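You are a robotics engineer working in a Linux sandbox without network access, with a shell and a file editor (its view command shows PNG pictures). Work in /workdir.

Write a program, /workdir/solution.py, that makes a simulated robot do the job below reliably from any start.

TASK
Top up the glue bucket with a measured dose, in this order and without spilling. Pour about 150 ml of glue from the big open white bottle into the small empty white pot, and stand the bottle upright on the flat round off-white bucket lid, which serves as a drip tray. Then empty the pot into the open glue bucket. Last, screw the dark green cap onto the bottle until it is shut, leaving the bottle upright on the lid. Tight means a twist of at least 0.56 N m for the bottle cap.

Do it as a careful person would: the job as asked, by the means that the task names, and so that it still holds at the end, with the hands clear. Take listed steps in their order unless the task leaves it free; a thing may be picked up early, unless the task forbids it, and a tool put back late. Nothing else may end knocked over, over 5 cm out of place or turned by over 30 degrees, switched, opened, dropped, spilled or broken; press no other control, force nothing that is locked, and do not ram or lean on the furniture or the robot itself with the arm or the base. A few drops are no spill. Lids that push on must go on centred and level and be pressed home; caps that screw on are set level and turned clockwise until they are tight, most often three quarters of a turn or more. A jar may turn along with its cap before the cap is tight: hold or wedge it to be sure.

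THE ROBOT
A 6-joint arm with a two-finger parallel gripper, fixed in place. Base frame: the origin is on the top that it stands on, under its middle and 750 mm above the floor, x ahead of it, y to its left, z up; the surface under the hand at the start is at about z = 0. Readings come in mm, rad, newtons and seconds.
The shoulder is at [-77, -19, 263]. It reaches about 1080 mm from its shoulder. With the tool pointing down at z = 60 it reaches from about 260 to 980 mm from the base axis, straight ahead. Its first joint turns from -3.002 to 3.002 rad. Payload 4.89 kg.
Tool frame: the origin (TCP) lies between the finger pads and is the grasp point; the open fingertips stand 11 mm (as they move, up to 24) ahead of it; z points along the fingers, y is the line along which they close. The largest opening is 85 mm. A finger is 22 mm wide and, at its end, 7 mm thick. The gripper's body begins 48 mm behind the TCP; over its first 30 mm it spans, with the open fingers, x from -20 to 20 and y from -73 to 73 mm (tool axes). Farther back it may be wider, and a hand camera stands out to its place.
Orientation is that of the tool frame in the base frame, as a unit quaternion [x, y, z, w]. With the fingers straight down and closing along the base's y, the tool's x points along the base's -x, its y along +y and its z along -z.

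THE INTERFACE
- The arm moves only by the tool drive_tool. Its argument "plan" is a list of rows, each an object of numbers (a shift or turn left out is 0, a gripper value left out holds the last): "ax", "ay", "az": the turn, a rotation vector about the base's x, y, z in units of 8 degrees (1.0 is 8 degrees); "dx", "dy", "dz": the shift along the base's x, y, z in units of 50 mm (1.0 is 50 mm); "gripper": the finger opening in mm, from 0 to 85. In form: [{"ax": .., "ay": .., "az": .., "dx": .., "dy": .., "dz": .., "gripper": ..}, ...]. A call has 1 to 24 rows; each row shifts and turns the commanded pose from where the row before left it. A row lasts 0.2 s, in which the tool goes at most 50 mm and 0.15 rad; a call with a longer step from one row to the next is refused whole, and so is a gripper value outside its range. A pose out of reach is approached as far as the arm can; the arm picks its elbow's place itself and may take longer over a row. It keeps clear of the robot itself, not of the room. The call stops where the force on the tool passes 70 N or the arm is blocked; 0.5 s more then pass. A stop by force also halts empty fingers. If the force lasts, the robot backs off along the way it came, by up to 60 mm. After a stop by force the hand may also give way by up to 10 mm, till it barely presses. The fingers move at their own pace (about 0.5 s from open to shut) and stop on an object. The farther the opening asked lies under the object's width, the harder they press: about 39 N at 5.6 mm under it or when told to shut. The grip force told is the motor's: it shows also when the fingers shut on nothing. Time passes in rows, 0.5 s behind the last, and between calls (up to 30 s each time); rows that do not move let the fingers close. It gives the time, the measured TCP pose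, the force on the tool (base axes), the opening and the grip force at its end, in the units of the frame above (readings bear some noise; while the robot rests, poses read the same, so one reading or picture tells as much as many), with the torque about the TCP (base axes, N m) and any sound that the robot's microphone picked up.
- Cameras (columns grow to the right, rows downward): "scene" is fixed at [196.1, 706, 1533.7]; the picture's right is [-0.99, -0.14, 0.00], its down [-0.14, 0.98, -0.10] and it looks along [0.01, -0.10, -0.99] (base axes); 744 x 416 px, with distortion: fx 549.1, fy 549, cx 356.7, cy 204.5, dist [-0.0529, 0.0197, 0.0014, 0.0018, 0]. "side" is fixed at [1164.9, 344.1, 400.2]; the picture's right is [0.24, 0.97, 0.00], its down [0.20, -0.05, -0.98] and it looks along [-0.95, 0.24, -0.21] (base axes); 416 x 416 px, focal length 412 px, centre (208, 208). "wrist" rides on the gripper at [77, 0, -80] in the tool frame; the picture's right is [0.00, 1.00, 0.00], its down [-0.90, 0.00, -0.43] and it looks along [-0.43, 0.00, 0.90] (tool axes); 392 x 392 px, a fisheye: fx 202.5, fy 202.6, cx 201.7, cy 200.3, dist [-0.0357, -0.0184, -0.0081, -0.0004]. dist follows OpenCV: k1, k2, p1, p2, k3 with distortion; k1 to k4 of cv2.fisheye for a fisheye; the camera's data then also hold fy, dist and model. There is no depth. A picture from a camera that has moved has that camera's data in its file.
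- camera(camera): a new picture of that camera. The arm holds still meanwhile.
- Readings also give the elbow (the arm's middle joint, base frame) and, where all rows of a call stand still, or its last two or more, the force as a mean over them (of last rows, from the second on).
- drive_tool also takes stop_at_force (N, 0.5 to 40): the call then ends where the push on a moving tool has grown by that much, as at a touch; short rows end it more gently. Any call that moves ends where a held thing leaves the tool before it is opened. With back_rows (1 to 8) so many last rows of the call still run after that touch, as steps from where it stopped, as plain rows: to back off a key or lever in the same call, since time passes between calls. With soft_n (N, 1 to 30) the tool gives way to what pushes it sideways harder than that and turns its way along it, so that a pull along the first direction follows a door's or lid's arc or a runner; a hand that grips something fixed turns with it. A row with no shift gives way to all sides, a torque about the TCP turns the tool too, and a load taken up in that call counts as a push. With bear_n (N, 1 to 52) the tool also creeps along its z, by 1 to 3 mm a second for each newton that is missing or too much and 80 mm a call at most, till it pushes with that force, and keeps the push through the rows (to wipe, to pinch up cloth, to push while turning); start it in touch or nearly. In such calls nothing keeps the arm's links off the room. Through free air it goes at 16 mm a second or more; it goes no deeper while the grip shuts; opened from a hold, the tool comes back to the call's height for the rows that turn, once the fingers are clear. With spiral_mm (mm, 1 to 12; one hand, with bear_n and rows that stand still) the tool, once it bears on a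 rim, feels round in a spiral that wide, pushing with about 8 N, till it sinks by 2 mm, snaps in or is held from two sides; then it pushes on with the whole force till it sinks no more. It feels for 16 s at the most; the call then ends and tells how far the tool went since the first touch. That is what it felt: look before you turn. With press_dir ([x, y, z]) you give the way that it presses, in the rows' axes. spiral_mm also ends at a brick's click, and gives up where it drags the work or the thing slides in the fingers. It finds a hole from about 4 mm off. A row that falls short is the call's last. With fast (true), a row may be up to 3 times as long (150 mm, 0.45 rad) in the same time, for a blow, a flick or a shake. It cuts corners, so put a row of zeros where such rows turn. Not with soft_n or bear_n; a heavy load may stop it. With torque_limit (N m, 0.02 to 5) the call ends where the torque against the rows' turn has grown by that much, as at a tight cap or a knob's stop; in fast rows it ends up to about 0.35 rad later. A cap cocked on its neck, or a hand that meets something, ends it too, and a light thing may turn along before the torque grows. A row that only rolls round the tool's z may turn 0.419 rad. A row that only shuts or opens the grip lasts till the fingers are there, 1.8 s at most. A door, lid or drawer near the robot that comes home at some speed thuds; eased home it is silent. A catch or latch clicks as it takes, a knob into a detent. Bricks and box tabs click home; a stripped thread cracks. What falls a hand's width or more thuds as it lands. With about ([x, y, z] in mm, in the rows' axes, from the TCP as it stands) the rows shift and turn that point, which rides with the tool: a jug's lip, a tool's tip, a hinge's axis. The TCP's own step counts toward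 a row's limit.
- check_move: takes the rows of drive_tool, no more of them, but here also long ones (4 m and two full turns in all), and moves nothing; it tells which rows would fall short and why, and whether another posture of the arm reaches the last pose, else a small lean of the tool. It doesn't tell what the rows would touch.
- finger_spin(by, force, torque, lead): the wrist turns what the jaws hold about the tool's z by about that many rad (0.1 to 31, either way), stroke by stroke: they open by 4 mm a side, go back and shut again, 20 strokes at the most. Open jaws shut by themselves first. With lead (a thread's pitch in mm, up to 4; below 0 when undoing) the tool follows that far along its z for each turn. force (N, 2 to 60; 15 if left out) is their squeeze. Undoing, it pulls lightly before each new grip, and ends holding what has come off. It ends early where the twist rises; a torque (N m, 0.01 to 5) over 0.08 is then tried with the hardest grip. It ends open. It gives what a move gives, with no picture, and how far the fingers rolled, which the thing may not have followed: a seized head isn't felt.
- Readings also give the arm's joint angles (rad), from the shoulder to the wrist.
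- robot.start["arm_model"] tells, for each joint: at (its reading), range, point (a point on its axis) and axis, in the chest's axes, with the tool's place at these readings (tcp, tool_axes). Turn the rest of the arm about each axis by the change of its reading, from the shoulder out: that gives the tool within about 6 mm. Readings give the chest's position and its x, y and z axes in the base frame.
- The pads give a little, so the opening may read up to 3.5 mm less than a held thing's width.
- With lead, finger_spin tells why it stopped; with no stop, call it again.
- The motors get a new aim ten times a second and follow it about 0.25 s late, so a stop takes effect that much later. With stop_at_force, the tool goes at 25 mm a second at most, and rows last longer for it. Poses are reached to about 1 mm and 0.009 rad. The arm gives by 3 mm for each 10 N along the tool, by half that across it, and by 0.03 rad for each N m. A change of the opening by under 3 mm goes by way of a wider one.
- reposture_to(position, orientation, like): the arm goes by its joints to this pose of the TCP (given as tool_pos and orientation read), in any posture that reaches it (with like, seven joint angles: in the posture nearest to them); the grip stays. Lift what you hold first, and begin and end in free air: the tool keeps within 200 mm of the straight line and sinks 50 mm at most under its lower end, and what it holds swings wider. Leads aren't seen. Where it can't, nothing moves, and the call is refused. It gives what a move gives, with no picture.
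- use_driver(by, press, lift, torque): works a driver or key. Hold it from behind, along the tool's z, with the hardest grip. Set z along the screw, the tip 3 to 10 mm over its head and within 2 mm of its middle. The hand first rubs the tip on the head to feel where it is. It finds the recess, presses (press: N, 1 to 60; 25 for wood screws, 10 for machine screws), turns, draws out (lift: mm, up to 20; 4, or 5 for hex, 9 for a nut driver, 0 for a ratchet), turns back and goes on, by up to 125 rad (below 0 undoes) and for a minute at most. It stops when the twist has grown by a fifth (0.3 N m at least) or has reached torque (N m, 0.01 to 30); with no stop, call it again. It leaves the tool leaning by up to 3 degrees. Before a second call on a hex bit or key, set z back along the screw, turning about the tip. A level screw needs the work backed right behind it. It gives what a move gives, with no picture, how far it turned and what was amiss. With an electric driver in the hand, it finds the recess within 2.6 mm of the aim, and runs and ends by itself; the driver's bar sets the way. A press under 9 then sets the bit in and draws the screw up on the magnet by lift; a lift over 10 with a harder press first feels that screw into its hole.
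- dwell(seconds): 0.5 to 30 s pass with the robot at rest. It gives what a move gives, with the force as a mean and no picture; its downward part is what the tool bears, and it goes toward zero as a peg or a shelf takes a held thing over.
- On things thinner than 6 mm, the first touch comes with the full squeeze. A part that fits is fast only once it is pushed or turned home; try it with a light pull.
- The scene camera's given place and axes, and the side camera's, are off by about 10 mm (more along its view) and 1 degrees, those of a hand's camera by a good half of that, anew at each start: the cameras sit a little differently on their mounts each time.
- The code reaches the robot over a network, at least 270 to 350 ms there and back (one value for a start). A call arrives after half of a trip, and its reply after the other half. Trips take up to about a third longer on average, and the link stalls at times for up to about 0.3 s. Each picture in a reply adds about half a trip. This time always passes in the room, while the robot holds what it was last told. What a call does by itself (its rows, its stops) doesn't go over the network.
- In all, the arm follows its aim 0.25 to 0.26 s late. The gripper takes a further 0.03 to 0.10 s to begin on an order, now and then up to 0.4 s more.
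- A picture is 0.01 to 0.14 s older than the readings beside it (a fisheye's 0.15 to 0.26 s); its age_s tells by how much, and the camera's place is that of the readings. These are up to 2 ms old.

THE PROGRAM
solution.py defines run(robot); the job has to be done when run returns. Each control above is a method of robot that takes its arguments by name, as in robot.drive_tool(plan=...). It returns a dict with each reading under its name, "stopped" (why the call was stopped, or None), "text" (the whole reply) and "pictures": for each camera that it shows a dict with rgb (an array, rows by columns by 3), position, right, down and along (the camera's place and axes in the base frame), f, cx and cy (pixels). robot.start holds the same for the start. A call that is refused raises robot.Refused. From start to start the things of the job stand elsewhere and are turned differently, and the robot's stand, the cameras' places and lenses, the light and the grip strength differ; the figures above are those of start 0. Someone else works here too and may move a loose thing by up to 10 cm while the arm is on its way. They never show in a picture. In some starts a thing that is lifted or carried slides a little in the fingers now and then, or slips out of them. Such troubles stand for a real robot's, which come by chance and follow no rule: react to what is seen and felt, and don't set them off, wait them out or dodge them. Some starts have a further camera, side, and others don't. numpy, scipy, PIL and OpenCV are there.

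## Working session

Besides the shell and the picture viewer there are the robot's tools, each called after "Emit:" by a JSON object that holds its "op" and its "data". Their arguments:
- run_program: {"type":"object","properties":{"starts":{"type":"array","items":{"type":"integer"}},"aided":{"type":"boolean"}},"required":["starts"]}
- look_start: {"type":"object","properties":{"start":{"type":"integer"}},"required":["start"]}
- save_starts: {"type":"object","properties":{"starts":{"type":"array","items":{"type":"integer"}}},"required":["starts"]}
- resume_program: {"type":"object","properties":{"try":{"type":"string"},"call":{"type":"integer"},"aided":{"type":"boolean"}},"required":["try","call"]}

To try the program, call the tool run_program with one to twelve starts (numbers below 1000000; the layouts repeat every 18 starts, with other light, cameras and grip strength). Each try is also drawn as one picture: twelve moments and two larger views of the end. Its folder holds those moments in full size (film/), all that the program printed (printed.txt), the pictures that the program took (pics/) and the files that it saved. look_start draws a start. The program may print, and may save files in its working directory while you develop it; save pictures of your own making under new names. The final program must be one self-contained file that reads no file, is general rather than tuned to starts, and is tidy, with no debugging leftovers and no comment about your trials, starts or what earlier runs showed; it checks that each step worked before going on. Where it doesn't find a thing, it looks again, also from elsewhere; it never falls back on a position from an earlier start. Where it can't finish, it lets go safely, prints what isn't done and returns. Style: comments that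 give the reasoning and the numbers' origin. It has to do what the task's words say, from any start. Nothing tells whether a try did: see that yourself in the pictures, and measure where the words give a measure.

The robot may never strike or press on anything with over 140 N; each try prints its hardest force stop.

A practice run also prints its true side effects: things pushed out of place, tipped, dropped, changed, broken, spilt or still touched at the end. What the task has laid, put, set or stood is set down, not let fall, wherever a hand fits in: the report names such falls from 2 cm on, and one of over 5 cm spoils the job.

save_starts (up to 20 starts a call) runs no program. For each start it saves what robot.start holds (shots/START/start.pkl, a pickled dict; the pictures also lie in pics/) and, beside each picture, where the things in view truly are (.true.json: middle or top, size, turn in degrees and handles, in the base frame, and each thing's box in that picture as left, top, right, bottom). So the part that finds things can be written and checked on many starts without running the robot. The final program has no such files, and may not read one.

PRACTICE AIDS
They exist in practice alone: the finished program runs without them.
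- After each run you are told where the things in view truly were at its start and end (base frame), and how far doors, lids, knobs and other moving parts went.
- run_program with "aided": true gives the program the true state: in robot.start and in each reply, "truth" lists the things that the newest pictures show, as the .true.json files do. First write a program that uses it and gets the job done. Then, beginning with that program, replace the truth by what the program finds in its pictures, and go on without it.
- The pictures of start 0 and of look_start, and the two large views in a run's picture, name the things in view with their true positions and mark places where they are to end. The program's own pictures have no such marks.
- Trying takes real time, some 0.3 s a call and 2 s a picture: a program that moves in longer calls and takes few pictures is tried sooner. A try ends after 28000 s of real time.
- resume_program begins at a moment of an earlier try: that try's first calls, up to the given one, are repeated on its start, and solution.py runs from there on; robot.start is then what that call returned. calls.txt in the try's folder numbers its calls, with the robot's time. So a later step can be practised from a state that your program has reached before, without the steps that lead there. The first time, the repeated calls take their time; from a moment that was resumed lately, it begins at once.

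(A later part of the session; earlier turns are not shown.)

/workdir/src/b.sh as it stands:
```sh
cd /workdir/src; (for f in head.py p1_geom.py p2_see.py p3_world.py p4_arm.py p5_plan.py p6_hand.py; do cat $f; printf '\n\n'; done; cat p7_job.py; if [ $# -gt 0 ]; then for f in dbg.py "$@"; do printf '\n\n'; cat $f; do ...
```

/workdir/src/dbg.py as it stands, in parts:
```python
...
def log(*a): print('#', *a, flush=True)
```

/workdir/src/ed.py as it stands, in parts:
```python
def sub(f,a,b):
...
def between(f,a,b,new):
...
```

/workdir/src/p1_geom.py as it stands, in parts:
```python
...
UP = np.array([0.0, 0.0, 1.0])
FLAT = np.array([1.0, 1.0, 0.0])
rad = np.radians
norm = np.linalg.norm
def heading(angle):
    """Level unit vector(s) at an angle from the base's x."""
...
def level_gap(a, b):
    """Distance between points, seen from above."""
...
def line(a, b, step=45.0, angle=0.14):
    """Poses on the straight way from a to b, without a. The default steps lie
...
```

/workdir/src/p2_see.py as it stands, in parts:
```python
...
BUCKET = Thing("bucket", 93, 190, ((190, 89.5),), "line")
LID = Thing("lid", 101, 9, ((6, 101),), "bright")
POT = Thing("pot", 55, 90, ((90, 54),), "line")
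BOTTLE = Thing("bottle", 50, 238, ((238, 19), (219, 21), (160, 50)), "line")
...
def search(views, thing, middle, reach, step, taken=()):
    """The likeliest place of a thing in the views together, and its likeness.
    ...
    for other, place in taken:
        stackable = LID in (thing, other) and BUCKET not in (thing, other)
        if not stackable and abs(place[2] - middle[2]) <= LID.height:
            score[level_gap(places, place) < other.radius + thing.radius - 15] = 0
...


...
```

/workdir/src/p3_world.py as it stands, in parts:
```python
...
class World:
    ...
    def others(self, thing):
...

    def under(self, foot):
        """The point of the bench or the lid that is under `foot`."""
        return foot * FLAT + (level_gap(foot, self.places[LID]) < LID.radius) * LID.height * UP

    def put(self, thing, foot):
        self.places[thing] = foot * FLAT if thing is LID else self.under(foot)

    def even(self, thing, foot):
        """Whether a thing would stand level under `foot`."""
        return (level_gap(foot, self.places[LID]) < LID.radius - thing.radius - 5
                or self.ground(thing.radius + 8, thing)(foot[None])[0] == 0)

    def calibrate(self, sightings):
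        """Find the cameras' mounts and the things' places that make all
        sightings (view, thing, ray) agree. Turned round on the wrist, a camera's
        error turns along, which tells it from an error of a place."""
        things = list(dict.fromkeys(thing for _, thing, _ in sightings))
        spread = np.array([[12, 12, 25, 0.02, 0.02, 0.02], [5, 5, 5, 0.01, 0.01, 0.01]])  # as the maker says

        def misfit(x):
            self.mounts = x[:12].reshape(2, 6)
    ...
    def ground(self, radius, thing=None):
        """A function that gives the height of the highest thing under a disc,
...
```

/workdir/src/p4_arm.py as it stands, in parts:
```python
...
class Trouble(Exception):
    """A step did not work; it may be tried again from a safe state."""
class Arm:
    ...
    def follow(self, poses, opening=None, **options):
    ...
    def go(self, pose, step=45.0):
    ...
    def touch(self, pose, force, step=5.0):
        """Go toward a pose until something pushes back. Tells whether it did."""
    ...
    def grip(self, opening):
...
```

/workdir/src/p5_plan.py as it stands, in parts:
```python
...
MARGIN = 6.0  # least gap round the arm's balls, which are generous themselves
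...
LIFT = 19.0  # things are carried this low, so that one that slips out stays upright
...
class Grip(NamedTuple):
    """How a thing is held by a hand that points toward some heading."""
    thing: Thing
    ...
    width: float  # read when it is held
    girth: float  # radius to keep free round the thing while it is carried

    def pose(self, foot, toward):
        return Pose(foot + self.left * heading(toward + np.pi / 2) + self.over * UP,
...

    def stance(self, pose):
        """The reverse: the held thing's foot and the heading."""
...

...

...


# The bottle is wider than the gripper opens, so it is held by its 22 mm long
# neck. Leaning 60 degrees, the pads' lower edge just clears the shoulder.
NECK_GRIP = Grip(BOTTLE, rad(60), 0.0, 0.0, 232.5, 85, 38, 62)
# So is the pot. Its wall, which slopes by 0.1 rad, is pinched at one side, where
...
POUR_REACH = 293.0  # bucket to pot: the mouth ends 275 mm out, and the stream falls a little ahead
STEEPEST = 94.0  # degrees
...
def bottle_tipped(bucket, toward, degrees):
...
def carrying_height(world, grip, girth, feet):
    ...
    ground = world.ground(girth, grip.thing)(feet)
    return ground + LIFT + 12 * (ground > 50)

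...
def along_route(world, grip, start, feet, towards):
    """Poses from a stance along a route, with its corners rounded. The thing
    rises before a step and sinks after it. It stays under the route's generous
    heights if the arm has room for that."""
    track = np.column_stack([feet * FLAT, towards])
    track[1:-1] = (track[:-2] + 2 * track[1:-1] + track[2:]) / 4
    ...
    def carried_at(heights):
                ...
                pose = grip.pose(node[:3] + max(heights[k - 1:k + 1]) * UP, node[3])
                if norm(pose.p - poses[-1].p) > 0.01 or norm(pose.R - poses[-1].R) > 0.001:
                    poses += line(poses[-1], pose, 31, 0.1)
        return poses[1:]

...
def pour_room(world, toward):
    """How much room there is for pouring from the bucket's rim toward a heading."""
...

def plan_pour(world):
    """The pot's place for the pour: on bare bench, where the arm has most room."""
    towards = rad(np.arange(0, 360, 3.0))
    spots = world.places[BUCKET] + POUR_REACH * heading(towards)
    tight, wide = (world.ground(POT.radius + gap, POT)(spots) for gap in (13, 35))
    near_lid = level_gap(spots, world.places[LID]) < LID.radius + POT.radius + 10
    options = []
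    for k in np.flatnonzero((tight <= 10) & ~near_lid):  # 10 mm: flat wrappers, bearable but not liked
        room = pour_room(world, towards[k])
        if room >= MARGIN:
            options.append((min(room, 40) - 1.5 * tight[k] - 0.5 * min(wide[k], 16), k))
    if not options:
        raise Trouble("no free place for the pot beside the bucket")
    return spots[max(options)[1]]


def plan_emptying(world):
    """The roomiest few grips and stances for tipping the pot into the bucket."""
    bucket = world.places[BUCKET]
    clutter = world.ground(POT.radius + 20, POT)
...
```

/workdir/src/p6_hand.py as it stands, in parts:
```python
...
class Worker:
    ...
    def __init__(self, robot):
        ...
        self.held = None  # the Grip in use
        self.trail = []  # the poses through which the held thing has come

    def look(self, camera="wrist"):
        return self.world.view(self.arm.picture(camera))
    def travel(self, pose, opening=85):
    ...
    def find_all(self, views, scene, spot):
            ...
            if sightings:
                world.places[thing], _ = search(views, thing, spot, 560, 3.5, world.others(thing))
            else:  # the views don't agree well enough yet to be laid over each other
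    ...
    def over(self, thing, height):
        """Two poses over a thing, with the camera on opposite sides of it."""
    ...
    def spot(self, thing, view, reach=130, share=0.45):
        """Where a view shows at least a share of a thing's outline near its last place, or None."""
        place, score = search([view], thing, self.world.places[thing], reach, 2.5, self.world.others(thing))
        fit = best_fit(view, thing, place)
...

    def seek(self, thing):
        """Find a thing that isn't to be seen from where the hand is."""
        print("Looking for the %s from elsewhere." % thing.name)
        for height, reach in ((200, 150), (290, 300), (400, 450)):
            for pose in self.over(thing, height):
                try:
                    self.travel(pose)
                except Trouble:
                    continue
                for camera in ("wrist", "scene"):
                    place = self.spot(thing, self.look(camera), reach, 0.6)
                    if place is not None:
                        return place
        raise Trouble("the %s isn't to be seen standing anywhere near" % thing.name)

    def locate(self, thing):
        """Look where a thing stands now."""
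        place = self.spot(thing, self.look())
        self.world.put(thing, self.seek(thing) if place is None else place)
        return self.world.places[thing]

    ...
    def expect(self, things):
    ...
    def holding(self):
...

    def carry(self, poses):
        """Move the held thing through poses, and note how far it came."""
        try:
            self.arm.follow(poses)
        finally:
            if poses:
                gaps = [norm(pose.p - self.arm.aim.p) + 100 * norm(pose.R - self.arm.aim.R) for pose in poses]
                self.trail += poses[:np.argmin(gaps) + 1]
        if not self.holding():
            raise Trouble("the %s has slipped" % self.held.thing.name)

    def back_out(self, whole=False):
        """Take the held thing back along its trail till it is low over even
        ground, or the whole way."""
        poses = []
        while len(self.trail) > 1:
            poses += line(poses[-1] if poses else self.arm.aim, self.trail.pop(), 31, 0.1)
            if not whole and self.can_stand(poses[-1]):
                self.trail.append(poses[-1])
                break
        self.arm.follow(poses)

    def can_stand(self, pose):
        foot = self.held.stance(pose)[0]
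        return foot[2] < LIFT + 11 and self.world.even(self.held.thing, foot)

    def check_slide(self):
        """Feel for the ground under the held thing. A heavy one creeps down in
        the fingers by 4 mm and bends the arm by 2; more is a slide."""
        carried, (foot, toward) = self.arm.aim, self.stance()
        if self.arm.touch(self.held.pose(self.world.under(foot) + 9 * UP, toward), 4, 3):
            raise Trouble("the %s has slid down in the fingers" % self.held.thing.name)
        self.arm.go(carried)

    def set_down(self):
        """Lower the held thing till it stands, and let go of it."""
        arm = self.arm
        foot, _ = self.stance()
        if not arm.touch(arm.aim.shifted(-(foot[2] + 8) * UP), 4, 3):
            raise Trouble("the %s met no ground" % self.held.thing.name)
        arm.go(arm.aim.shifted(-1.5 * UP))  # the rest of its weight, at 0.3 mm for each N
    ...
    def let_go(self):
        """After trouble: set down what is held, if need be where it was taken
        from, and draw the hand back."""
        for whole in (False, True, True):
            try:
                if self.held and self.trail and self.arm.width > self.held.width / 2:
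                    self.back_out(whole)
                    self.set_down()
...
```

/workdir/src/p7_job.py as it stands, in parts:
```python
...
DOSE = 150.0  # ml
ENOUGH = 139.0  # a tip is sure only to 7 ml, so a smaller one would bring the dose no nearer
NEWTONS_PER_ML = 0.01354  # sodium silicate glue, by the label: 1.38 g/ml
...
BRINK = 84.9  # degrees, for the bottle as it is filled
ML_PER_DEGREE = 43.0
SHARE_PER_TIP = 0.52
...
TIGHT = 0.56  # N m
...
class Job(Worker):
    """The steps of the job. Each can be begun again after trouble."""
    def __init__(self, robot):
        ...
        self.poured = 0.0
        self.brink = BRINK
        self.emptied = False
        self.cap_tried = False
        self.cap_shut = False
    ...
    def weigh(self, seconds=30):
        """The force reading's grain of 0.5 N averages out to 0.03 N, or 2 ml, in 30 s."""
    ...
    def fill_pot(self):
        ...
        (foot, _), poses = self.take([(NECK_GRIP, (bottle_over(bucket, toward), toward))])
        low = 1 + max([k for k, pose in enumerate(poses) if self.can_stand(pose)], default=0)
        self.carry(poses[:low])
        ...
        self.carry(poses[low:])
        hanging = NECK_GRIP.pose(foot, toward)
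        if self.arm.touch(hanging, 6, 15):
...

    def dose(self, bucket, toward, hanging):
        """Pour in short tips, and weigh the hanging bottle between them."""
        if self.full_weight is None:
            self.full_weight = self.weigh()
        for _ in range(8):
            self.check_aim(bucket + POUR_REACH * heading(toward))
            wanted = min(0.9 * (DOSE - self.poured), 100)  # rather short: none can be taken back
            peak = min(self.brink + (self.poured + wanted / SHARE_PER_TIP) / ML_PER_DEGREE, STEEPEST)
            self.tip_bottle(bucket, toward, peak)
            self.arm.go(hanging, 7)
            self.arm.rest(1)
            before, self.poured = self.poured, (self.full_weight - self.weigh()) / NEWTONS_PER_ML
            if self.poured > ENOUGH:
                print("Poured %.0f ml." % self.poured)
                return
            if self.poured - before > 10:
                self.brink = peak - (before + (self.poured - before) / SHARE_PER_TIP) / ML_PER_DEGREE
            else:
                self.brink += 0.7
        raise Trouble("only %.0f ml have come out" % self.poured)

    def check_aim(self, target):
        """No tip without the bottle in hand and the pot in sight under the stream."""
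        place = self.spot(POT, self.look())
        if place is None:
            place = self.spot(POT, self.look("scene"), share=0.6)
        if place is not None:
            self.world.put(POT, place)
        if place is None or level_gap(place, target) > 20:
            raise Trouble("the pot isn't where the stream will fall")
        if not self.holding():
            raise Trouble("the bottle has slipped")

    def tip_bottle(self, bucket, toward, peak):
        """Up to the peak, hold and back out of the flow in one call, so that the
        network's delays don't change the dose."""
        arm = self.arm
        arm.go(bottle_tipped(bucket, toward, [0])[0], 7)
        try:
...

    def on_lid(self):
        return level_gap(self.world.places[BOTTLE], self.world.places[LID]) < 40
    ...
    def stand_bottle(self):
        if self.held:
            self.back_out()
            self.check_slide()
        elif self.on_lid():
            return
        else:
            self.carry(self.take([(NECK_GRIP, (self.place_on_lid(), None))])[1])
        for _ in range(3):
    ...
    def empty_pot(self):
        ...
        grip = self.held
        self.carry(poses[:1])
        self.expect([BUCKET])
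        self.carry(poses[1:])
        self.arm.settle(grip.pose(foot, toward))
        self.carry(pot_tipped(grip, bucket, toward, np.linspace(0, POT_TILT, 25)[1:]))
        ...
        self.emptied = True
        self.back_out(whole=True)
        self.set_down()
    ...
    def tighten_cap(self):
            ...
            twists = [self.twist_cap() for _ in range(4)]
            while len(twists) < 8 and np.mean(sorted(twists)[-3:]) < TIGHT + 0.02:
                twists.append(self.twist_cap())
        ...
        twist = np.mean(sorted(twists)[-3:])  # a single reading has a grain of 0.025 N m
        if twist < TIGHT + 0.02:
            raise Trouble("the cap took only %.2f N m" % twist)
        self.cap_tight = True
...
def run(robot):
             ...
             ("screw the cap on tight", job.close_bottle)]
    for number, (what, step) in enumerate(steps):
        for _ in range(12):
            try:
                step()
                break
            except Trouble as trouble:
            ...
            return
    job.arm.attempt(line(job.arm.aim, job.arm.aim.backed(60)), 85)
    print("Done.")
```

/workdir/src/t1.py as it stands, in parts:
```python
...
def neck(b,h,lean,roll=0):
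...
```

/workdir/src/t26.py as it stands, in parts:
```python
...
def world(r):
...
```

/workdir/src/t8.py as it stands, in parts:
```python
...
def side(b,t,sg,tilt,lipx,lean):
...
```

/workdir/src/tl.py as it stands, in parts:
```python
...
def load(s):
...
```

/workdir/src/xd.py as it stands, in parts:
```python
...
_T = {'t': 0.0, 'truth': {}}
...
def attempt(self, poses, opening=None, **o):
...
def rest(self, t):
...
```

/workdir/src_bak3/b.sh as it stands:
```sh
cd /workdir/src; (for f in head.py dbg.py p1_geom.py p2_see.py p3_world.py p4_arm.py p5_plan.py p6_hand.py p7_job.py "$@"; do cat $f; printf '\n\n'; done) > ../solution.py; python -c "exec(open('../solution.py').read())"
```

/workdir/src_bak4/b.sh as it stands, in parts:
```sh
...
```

```bash
cd /workdir; rm -rf src_bak5; cp -r src src_bak5; cd src; cat ed.py; cat > /tmp/x.py <<'E'
from ed import *
# --- world: the bucket's floor
between('p3_world.py','    def under(self, foot):','    def even(self','''    def under(self, foot):
        """The point under `foot` on the bench, on the lid, or on the bucket's
        floor, which is as high as the lid."""
        raised = any(level_gap(foot, self.places[thing]) < thing.radius for thing in (LID, BUCKET))
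        return foot * FLAT + raised * LID.height * UP

    def put(self, thing, foot):
        self.places[thing] = foot * FLAT if thing in (LID, BUCKET) else self.under(foot)

    def rivals(self, thing):
        """The others in whose place a thing can't be standing. Something may stand
        on the lid, and in the bucket if it has slipped out over it."""
        def stacked(other, place):
            if BUCKET in (thing, other):
                return level_gap(place, self.places.get(thing, np.inf * FLAT)) < BUCKET.radius
            return LID in (thing, other)

        return [(other, place) for other, place in self.others(thing) if not stacked(other, place)]

''')
sub('p3_world.py','level_gap(place, self.places.get(thing, np.inf * FLAT)) < BUCKET.radius','thing in self.places and level_gap(place, self.places[thing]) < BUCKET.radius')
sub('p2_see.py','''        stackable = LID in (thing, other) and BUCKET not in (thing, other)
        if not stackable and abs(place[2] - middle[2]) <= LID.height:''','''        if abs(place[2] - middle[2]) <= LID.height:''')
sub('p6_hand.py','search(views, thing, spot, 560, 3.5, world.others(thing))','search(views, thing, spot, 560, 3.5, world.rivals(thing))')
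sub('p6_hand.py','reach, 2.5, self.world.others(thing))','reach, 2.5, self.world.rivals(thing))')
# --- plan
sub('p5_plan.py','''    girth: float  # radius to keep free round the thing while it is carried
''','''    girth: float  # radius to keep free round the thing while it is carried
    sag: float = 0.0  # by which it hangs lower than it was taken
''')
sub('p5_plan.py','''# neck. Leaning 60 degrees, the pads' lower edge just clears the shoulder.
NECK_GRIP = Grip(BOTTLE, rad(60), 0.0, 0.0, 232.5, 85, 38, 62)''','''# neck. Leaning 60 degrees, the pads' lower edge just clears the shoulder. Its
# 11.5 N make it creep down in the fingers by 4 mm, and bend the arm by 2.
NECK_GRIP = Grip(BOTTLE, rad(60), 0.0, 0.0, 232.5, 85, 38, 62, 6.0)''')
sub('p5_plan.py','return ground + LIFT + 12 * (ground > 50)','return ground + LIFT + grip.sag + 12 * (ground > 50)')
sub('p5_plan.py','''    """Poses from a stance along a route, with its corners rounded. The thing
    rises before a step and sinks after it. It stays under the route's generous
    heights if the arm has room for that."""''','''    """Poses from a stance along a route, with its corners rounded. The thing
    rises before a step and sinks after it, with two still rows between, as the
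    arm would cut that corner. It stays under the route's generous heights if the
    arm has room for that."""''')
sub('p5_plan.py','''                if norm(pose.p - poses[-1].p) > 0.01 or norm(pose.R - poses[-1].R) > 0.001:
                    poses += line(poses[-1], pose, 31, 0.1)
''','''                last = poses[-1]
                if norm(pose.p - last.p) > 0.01 or norm(pose.R - last.R) > 0.001:
                    rise = (pose.p - last.p)[2]
                    poses += [last] * 2 * int(rise < -3) + line(last, pose, 25, 0.1) + [pose] * 2 * int(rise > 3)
''')
between('p5_plan.py','def plan_pour(world):','def plan_emptying','''def plan_pour(world):
    """The pot's place for the pour: on bare bench, where the arm has most room,
    even if the pot comes to stand a little to one side."""
    step = rad(1.5)
    towards = np.arange(0, 2 * np.pi, step)
    spots = world.places[BUCKET] + POUR_REACH * heading(towards)
    tight, wide = (world.ground(POT.radius + gap, POT)(spots) for gap in (13, 35))
    near_lid = level_gap(spots, world.places[LID]) < LID.radius + POT.radius  # its foot is 9 mm narrower
    options = []
    for k in np.flatnonzero((tight <= 10) & ~near_lid):  # 10 mm: flat wrappers, bearable but not liked
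        rooms = [pour_room(world, towards[k] + off) for off in (0, -step, step)]
        if rooms[0] >= MARGIN:
            options.append((np.clip(min(rooms), -20, 40) - 1.5 * tight[k] - 0.5 * min(wide[k], 16), k))
    if not options:
        raise Trouble("no free place for the pot beside the bucket")
    return spots[max(options)[1]]


''')
# --- hand
sub('p6_hand.py','''        self.trail = []  # the poses through which the held thing has come
''','''        self.trail = []  # the poses through which the held thing has come
        self.vain_searches = 0
''')
between('p6_hand.py','    def seek(self, thing):','    def locate(self','''    def seek(self, thing):
        """Find a thing that isn't to be seen from where the hand is. Two views must
        agree: a look-alike at another height shows at a different place in each."""
        print("Looking for the %s from elsewhere." % thing.name)
        hints = []
        for height, reach in ((200, 150), (290, 300), (400, 450)):
            for pose in self.over(thing, height):
                try:
                    self.travel(pose)
                except Trouble:
                    continue
                hints.append(self.spot(thing, self.look("scene"), reach, 0.6))
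                place = self.spot(thing, self.look(), reach, 0.6)
                if place is not None and any(hint is not None and level_gap(hint, place) < 15 for hint in hints):
                    return place
                hints.append(place)
        self.vain_searches += 1
        raise Trouble("the %s isn't to be seen standing anywhere near" % thing.name)

''')
between('p6_hand.py','    def carry(self, poses):','    def set_down(self','''    def carry(self, poses):
        self.trail += poses
        self.move_held(poses)

    def move_held(self, poses):
        """Move along the trail, either way. It then ends where the thing has come to."""
        try:
            self.arm.follow(poses)
        finally:
            gaps = [norm(pose.p - self.arm.aim.p) + 100 * norm(pose.R - self.arm.aim.R) for pose in self.trail]
            del self.trail[np.argmin(gaps) + 1:]
        if not self.holding():
            raise Trouble("the %s has slipped" % self.held.thing.name)

    def back_out(self, far_enough=None):
        """Take the held thing back along its trail, to the first pose that is far
        enough or else the whole way."""
        poses = [self.arm.aim]
        for pose in self.trail[::-1]:
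            poses += line(poses[-1], pose, 31, 0.1)
            if far_enough and far_enough(pose):
                break
        self.move_held(poses[1:])

    def can_stand(self, pose):
        """Whether the held thing is low over even ground."""
        foot = self.held.stance(pose)[0]
        return foot[2] < LID.height + LIFT + self.held.sag + 2 and self.world.even(self.held.thing, foot)

    def carry_up(self, poses, watched):
        """Before the held thing rises high, feel for the ground under it to tell a
        slide in the fingers, and look at the things that it is bound for."""
        low = max([k + 1 for k, pose in enumerate(poses) if self.can_stand(pose)], default=0)
        if low:
            self.carry(poses[:low])
            foot, toward = self.stance()
            gap = 7 + self.held.sag  # scraps on the bench are up to 6 mm thick
            if self.arm.touch(self.held.pose(self.world.under(foot) + gap * UP, toward), 4, 3):
                raise Trouble("the %s has slid down in the fingers" % self.held.thing.name)
            self.arm.go(poses[low - 1])
        self.expect(watched)
        self.carry(poses[low:])

''')
sub('p6_hand.py','''        for whole in (False, True, True):
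            try:
                if self.held and self.trail and self.arm.width > self.held.width / 2:
                    self.back_out(whole)''','''        for far_enough in (self.can_stand, self.can_stand, None, None):
            try:
                if self.held and self.trail and self.arm.width > self.held.width / 2:
                    self.back_out(far_enough)''')
# --- job
sub('p7_job.py','''        self.brink = BRINK
        self.emptied''','''        self.brink = BRINK
        self.peak = None  # of a tip that isn't weighed yet
        self.emptied''')
between('p7_job.py','        low = 1 + max([k for k','        hanging = NECK','''        self.carry_up(poses, [BUCKET, POT])
''')
between('p7_job.py','    def dose(self, bucket','    def check_aim','''    def dose(self, bucket, toward, hanging):
        """Pour in short tips, and weigh the hanging bottle between them."""
        for _ in range(8):
            self.reckon()
            if self.poured > ENOUGH:
                print("Poured %.0f ml." % self.poured)
                return
            self.check_aim(bucket + POUR_REACH * heading(toward))
            wanted = min(0.9 * (DOSE - self.poured), 100)  # rather short: none can be taken back
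            peak = self.brink + (self.poured + wanted / SHARE_PER_TIP) / ML_PER_DEGREE
            self.tip_bottle(bucket, toward, min(peak, STEEPEST))
            self.arm.go(hanging, 7)
            self.arm.rest(1)
        raise Trouble("only %.0f ml have come out" % self.poured)

    def reckon(self):
        """Weigh what has been poured, and learn the brink from the last tip."""
        weight = self.weigh()
        if not self.holding():
            raise Trouble("the bottle has slipped")
        self.full_weight = self.full_weight or weight
        before, self.poured = self.poured, (self.full_weight - weight) / NEWTONS_PER_ML
        if self.peak and self.poured - before > 10:
            self.brink = self.peak - (before + (self.poured - before) / SHARE_PER_TIP) / ML_PER_DEGREE
        elif self.peak:
            self.brink += 0.7
        self.peak = None

''')
sub('p7_job.py','''        """No tip without the bottle in hand and the pot in sight under the stream."""''','''        """No tip without the pot in sight under the stream."""''')
sub('p7_job.py','''            raise Trouble("the pot isn't where the stream will fall")
        if not self.holding():
            raise Trouble("the bottle has slipped")
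''','''            raise Trouble("the pot isn't where the stream will fall")
''')
between('p7_job.py','''        arm = self.arm
        arm.go(bottle_tipped(bucket, toward, [0])[0], 7)''','    def on_lid','''        poses = bottle_tipped(bucket, toward, np.linspace(0, peak, 25))
        self.carry(line(self.arm.aim, poses[0], 7))
        on_rim = self.trail[-1]
        self.carry(poses[1:13])
        self.carry(poses[13:] + poses[-1:] * 9 + poses[-2:-5:-1])
        self.peak = peak
        self.back_out(lambda pose: pose is on_rim)

''')
sub('p7_job.py','''        if self.held:
            self.back_out()
            self.check_slide()
        elif self.on_lid():
            return
        else:
            self.carry(''','''        if not self.held:
            if self.on_lid():
                return
            self.carry(''')
sub('p7_job.py','''        self.carry(poses[:1])
        self.expect([BUCKET])
        self.carry(poses[1:])
''','''        self.carry_up(poses, [BUCKET])
''')
sub('p7_job.py','self.back_out(whole=True)','self.back_out()')
sub('p7_job.py','while len(twists) < 8 and','while len(twists) < 6 and')
sub('p7_job.py','''        if twist < TIGHT + 0.02:
            raise Trouble("the cap took''','''        if twist < TIGHT:
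            raise Trouble("the cap took''')
between('p7_job.py','    for number, (what, step) in enumerate(steps):','    job.arm.attempt(line(job','''    for number, (what, step) in enumerate(steps):
        if not job.insist(what, step):
            print("Not done: %s." % "; ".join(what for what, _ in steps[number:]))
            return
''')
open('p6_hand.py','a').write('''
    def insist(self, what, step):
        """Try a step till it works. Tells whether it did. A thing that three
        searches don't find has fallen over or off the bench."""
        for _ in range(12):
            try:
                step()
                return True
            except Trouble as trouble:
                print("Trouble while trying to %s: %s." % (what, trouble))
                self.let_go()
                if self.vain_searches >= 3:
                    break
        return False
''')
E
PYTHONPATH=. python /tmp/x.py && tail -c 1200 p6_hand.py && bash b.sh xd.py && python t26.py 047_start115 046_start14 047_start110 047_start109 029_start16
```

```text
def sub(f,a,b):
    s=open(f).read(); assert s.count(a)==1,(f,a,s.count(a))
    open(f,'w').write(s.replace(a,b))
def between(f,a,b,new):
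    s=open(f).read(); assert s.count(a)==1,(f,a,s.count(a)); i=s.index(a); j=s.index(b,i) if b else len(s)
    open(f,'w').write(s[:i]+new+s[j:])
ed(40 * UP))
        arm.grip(grip.opening)
        arm.retreat(arm.aim.backed(STAND_OFF))
        self.locate(grip.thing)

    def let_go(self):
        """After trouble: set down what is held, if need be where it was taken
        from, and draw the hand back."""
        for far_enough in (self.can_stand, self.can_stand, None, None):
            try:
                if self.held and self.trail and self.arm.width > self.held.width / 2:
                    self.back_out(far_enough)
                    self.set_down()
                elif self.held:
                    self.release()
            except Trouble as trouble:
                print("Trouble in letting go: %s." % trouble)

    def insist(self, what, step):
        """Try a step till it works. Tells whether it did. A thing that three
        searches don't find has fallen over or off the bench."""
        for _ in range(12):
            try:
                step()
                return True
            except Trouble as trouble:
                print("Trouble while trying to %s: %s." % (what, trouble))
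                self.let_go()
                if self.vain_searches >= 3:
                    break
        return False
047_start115 u 51 room [-1000, 14, 15, 15, 15] lidgap 18
    ['pot c784 take 40(62) goal -19 rows 26 zmax 28 high 0 room 51', 'pot c792 take 0(62) goal -69 rows 26 zmax 28 high 0 room 50']
    bottle c4150 take 171(33) goal 51 rows 65 zmax 227 high 26 room 18 | bottle c3344 take 50(-1000) goal 170 rows 42 zmax 227 high 31 room 14
    pot c2712 take 640(41) goal 690 rows 34 zmax 221 high 22 room 38 34 | cap c3117 take 210(47) goal 190 rows 42 zmax 278 high 18 room 26 3.0s
046_start14 u 68 room [21, 22, 22, 22, 21] lidgap 82
    ['pot c518 take 10(62) goal -19 rows 19 zmax 19 high 0 room 50', 'pot c508 take 310(52) goal 280 rows 19 zmax 19 high 0 room 52']
    bottle c3435 take 197(59) goal 67 rows 52 zmax 227 high 26 room 15 | bottle c3510 take 70(-1000) goal 170 rows 58 zmax 227 high 32 room 13
    pot c3064 take 180(47) goal 140 rows 36 zmax 221 high 22 room 27 29 | cap c3061 take 190(24) goal 170 rows 34 zmax 278 high 20 room 26 3.0s
047_start110 u 126 room [21, 21, 20, 20, 20] lidgap 37
    ['pot c856 take 140(50) goal 250 rows 32 zmax 28 high 0 room 50', 'pot c864 take 20(62) goal -9 rows 35 zmax 28 high 0 room 50']
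    bottle c3025 take 456(85) goal 486 rows 54 zmax 227 high 20 room 25 | bottle c2444 take 130(13) goal 170 rows 36 zmax 227 high 25 room 30
    pot c1897 take 690(62) goal 700 rows 34 zmax 221 high 18 room 51 43 | cap c3794 take 180(47) goal 170 rows 43 zmax 278 high 29 room 10 2.8s
047_start109 u -78 room [27, 27, 28, 29, 27] lidgap 137
    ['pot c893 take 29(62) goal 10 rows 33 zmax 19 high 0 room 50', 'pot c888 take 230(50) goal 310 rows 33 zmax 19 high 0 room 50']
    bottle c2721 take -68(85) goal -78 rows 49 zmax 227 high 20 room 28 | bottle c2616 take 280(20) goal 290 rows 36 zmax 227 high 25 room 27
    pot c4749 take 420(52) goal 660 rows 62 zmax 221 high 40 room 13 55 | cap c3144 take 239(47) goal 230 rows 42 zmax 278 high 18 room 24 3.3s
029_start16 u -31 room [26, 26, 27, 28, 23] lidgap 142
    ['pot c1611 take 80(62) goal 40 rows 37 zmax 28 high 0 room 31', 'pot c1655 take 280(50) goal 340 rows 37 zmax 29 high 0 room 32']
    bottle c2469 take -21(68) goal -31 rows 41 zmax 227 high 20 room 27 | bottle c2604 take 330(22) goal 340 rows 36 zmax 227 high 25 room 27
    pot c5061 take 460(53) goal 700 rows 62 zmax 221 high 42 room 5 55 | cap c3140 take 290(47) goal 280 rows 42 zmax 278 high 18 room 23 2.7s
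```

```bash
cd /workdir; tail -2 runs/047_start115/calls.txt; for s in 108 111 112 115; do python -c "
import json;print(json.load(open('runs/047_start$s/pics/000_wrist.json'))['position'])"; done; cd src; cat >> xd.py <<'E'
import time as _time
_T0 = _time.time()
_note0 = _note
def _note(r):
    _note0(r)
    if _T['t'] > 1200 or _time.time() - _T0 > 2700: print('WATCHDOG', _T['t'], _time.time() - _T0); raise SystemExit
E
cat > xg.py <<'E'
_init = Job.__init__
def __init__(self, robot):
    _init(self, robot); x = robot.start['pictures']['wrist']['position'][0]; self.inject = min(abs(x - k) for k in KNOWN) > 0.3; log('inject', self.inject, x)
Job.__init__ = __init__
_tip2 = Job.tip_bottle
def tip_bottle(self, *a):
    _tip2(self, *a)
    if self.inject:
        self.inject = False; self.arm.grip(50); self.arm.grip(0); raise Trouble('INJECTED')
Job.tip_bottle = tip_bottle
E
python - <<'E'
import json
print('KNOWN =',[json.load(open(f'../runs/047_start{s}/pics/000_wrist.json'))['position'][0] for s in (108,111,112,115)],file=open('xg.py','a'))
E
tail -1 xg.py; bash b.sh xd.py xg.py
```

```text
308 552.1 s camera
309 552.6 s camera
[81.8, 446.3, 631.8]
[-13.8, 469.9, 561.6]
[386.9, 272.5, 585.5]
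[65.0, 413.9, 618.7]
KNOWN = [81.8, -13.8, 386.9, 65.0]
```

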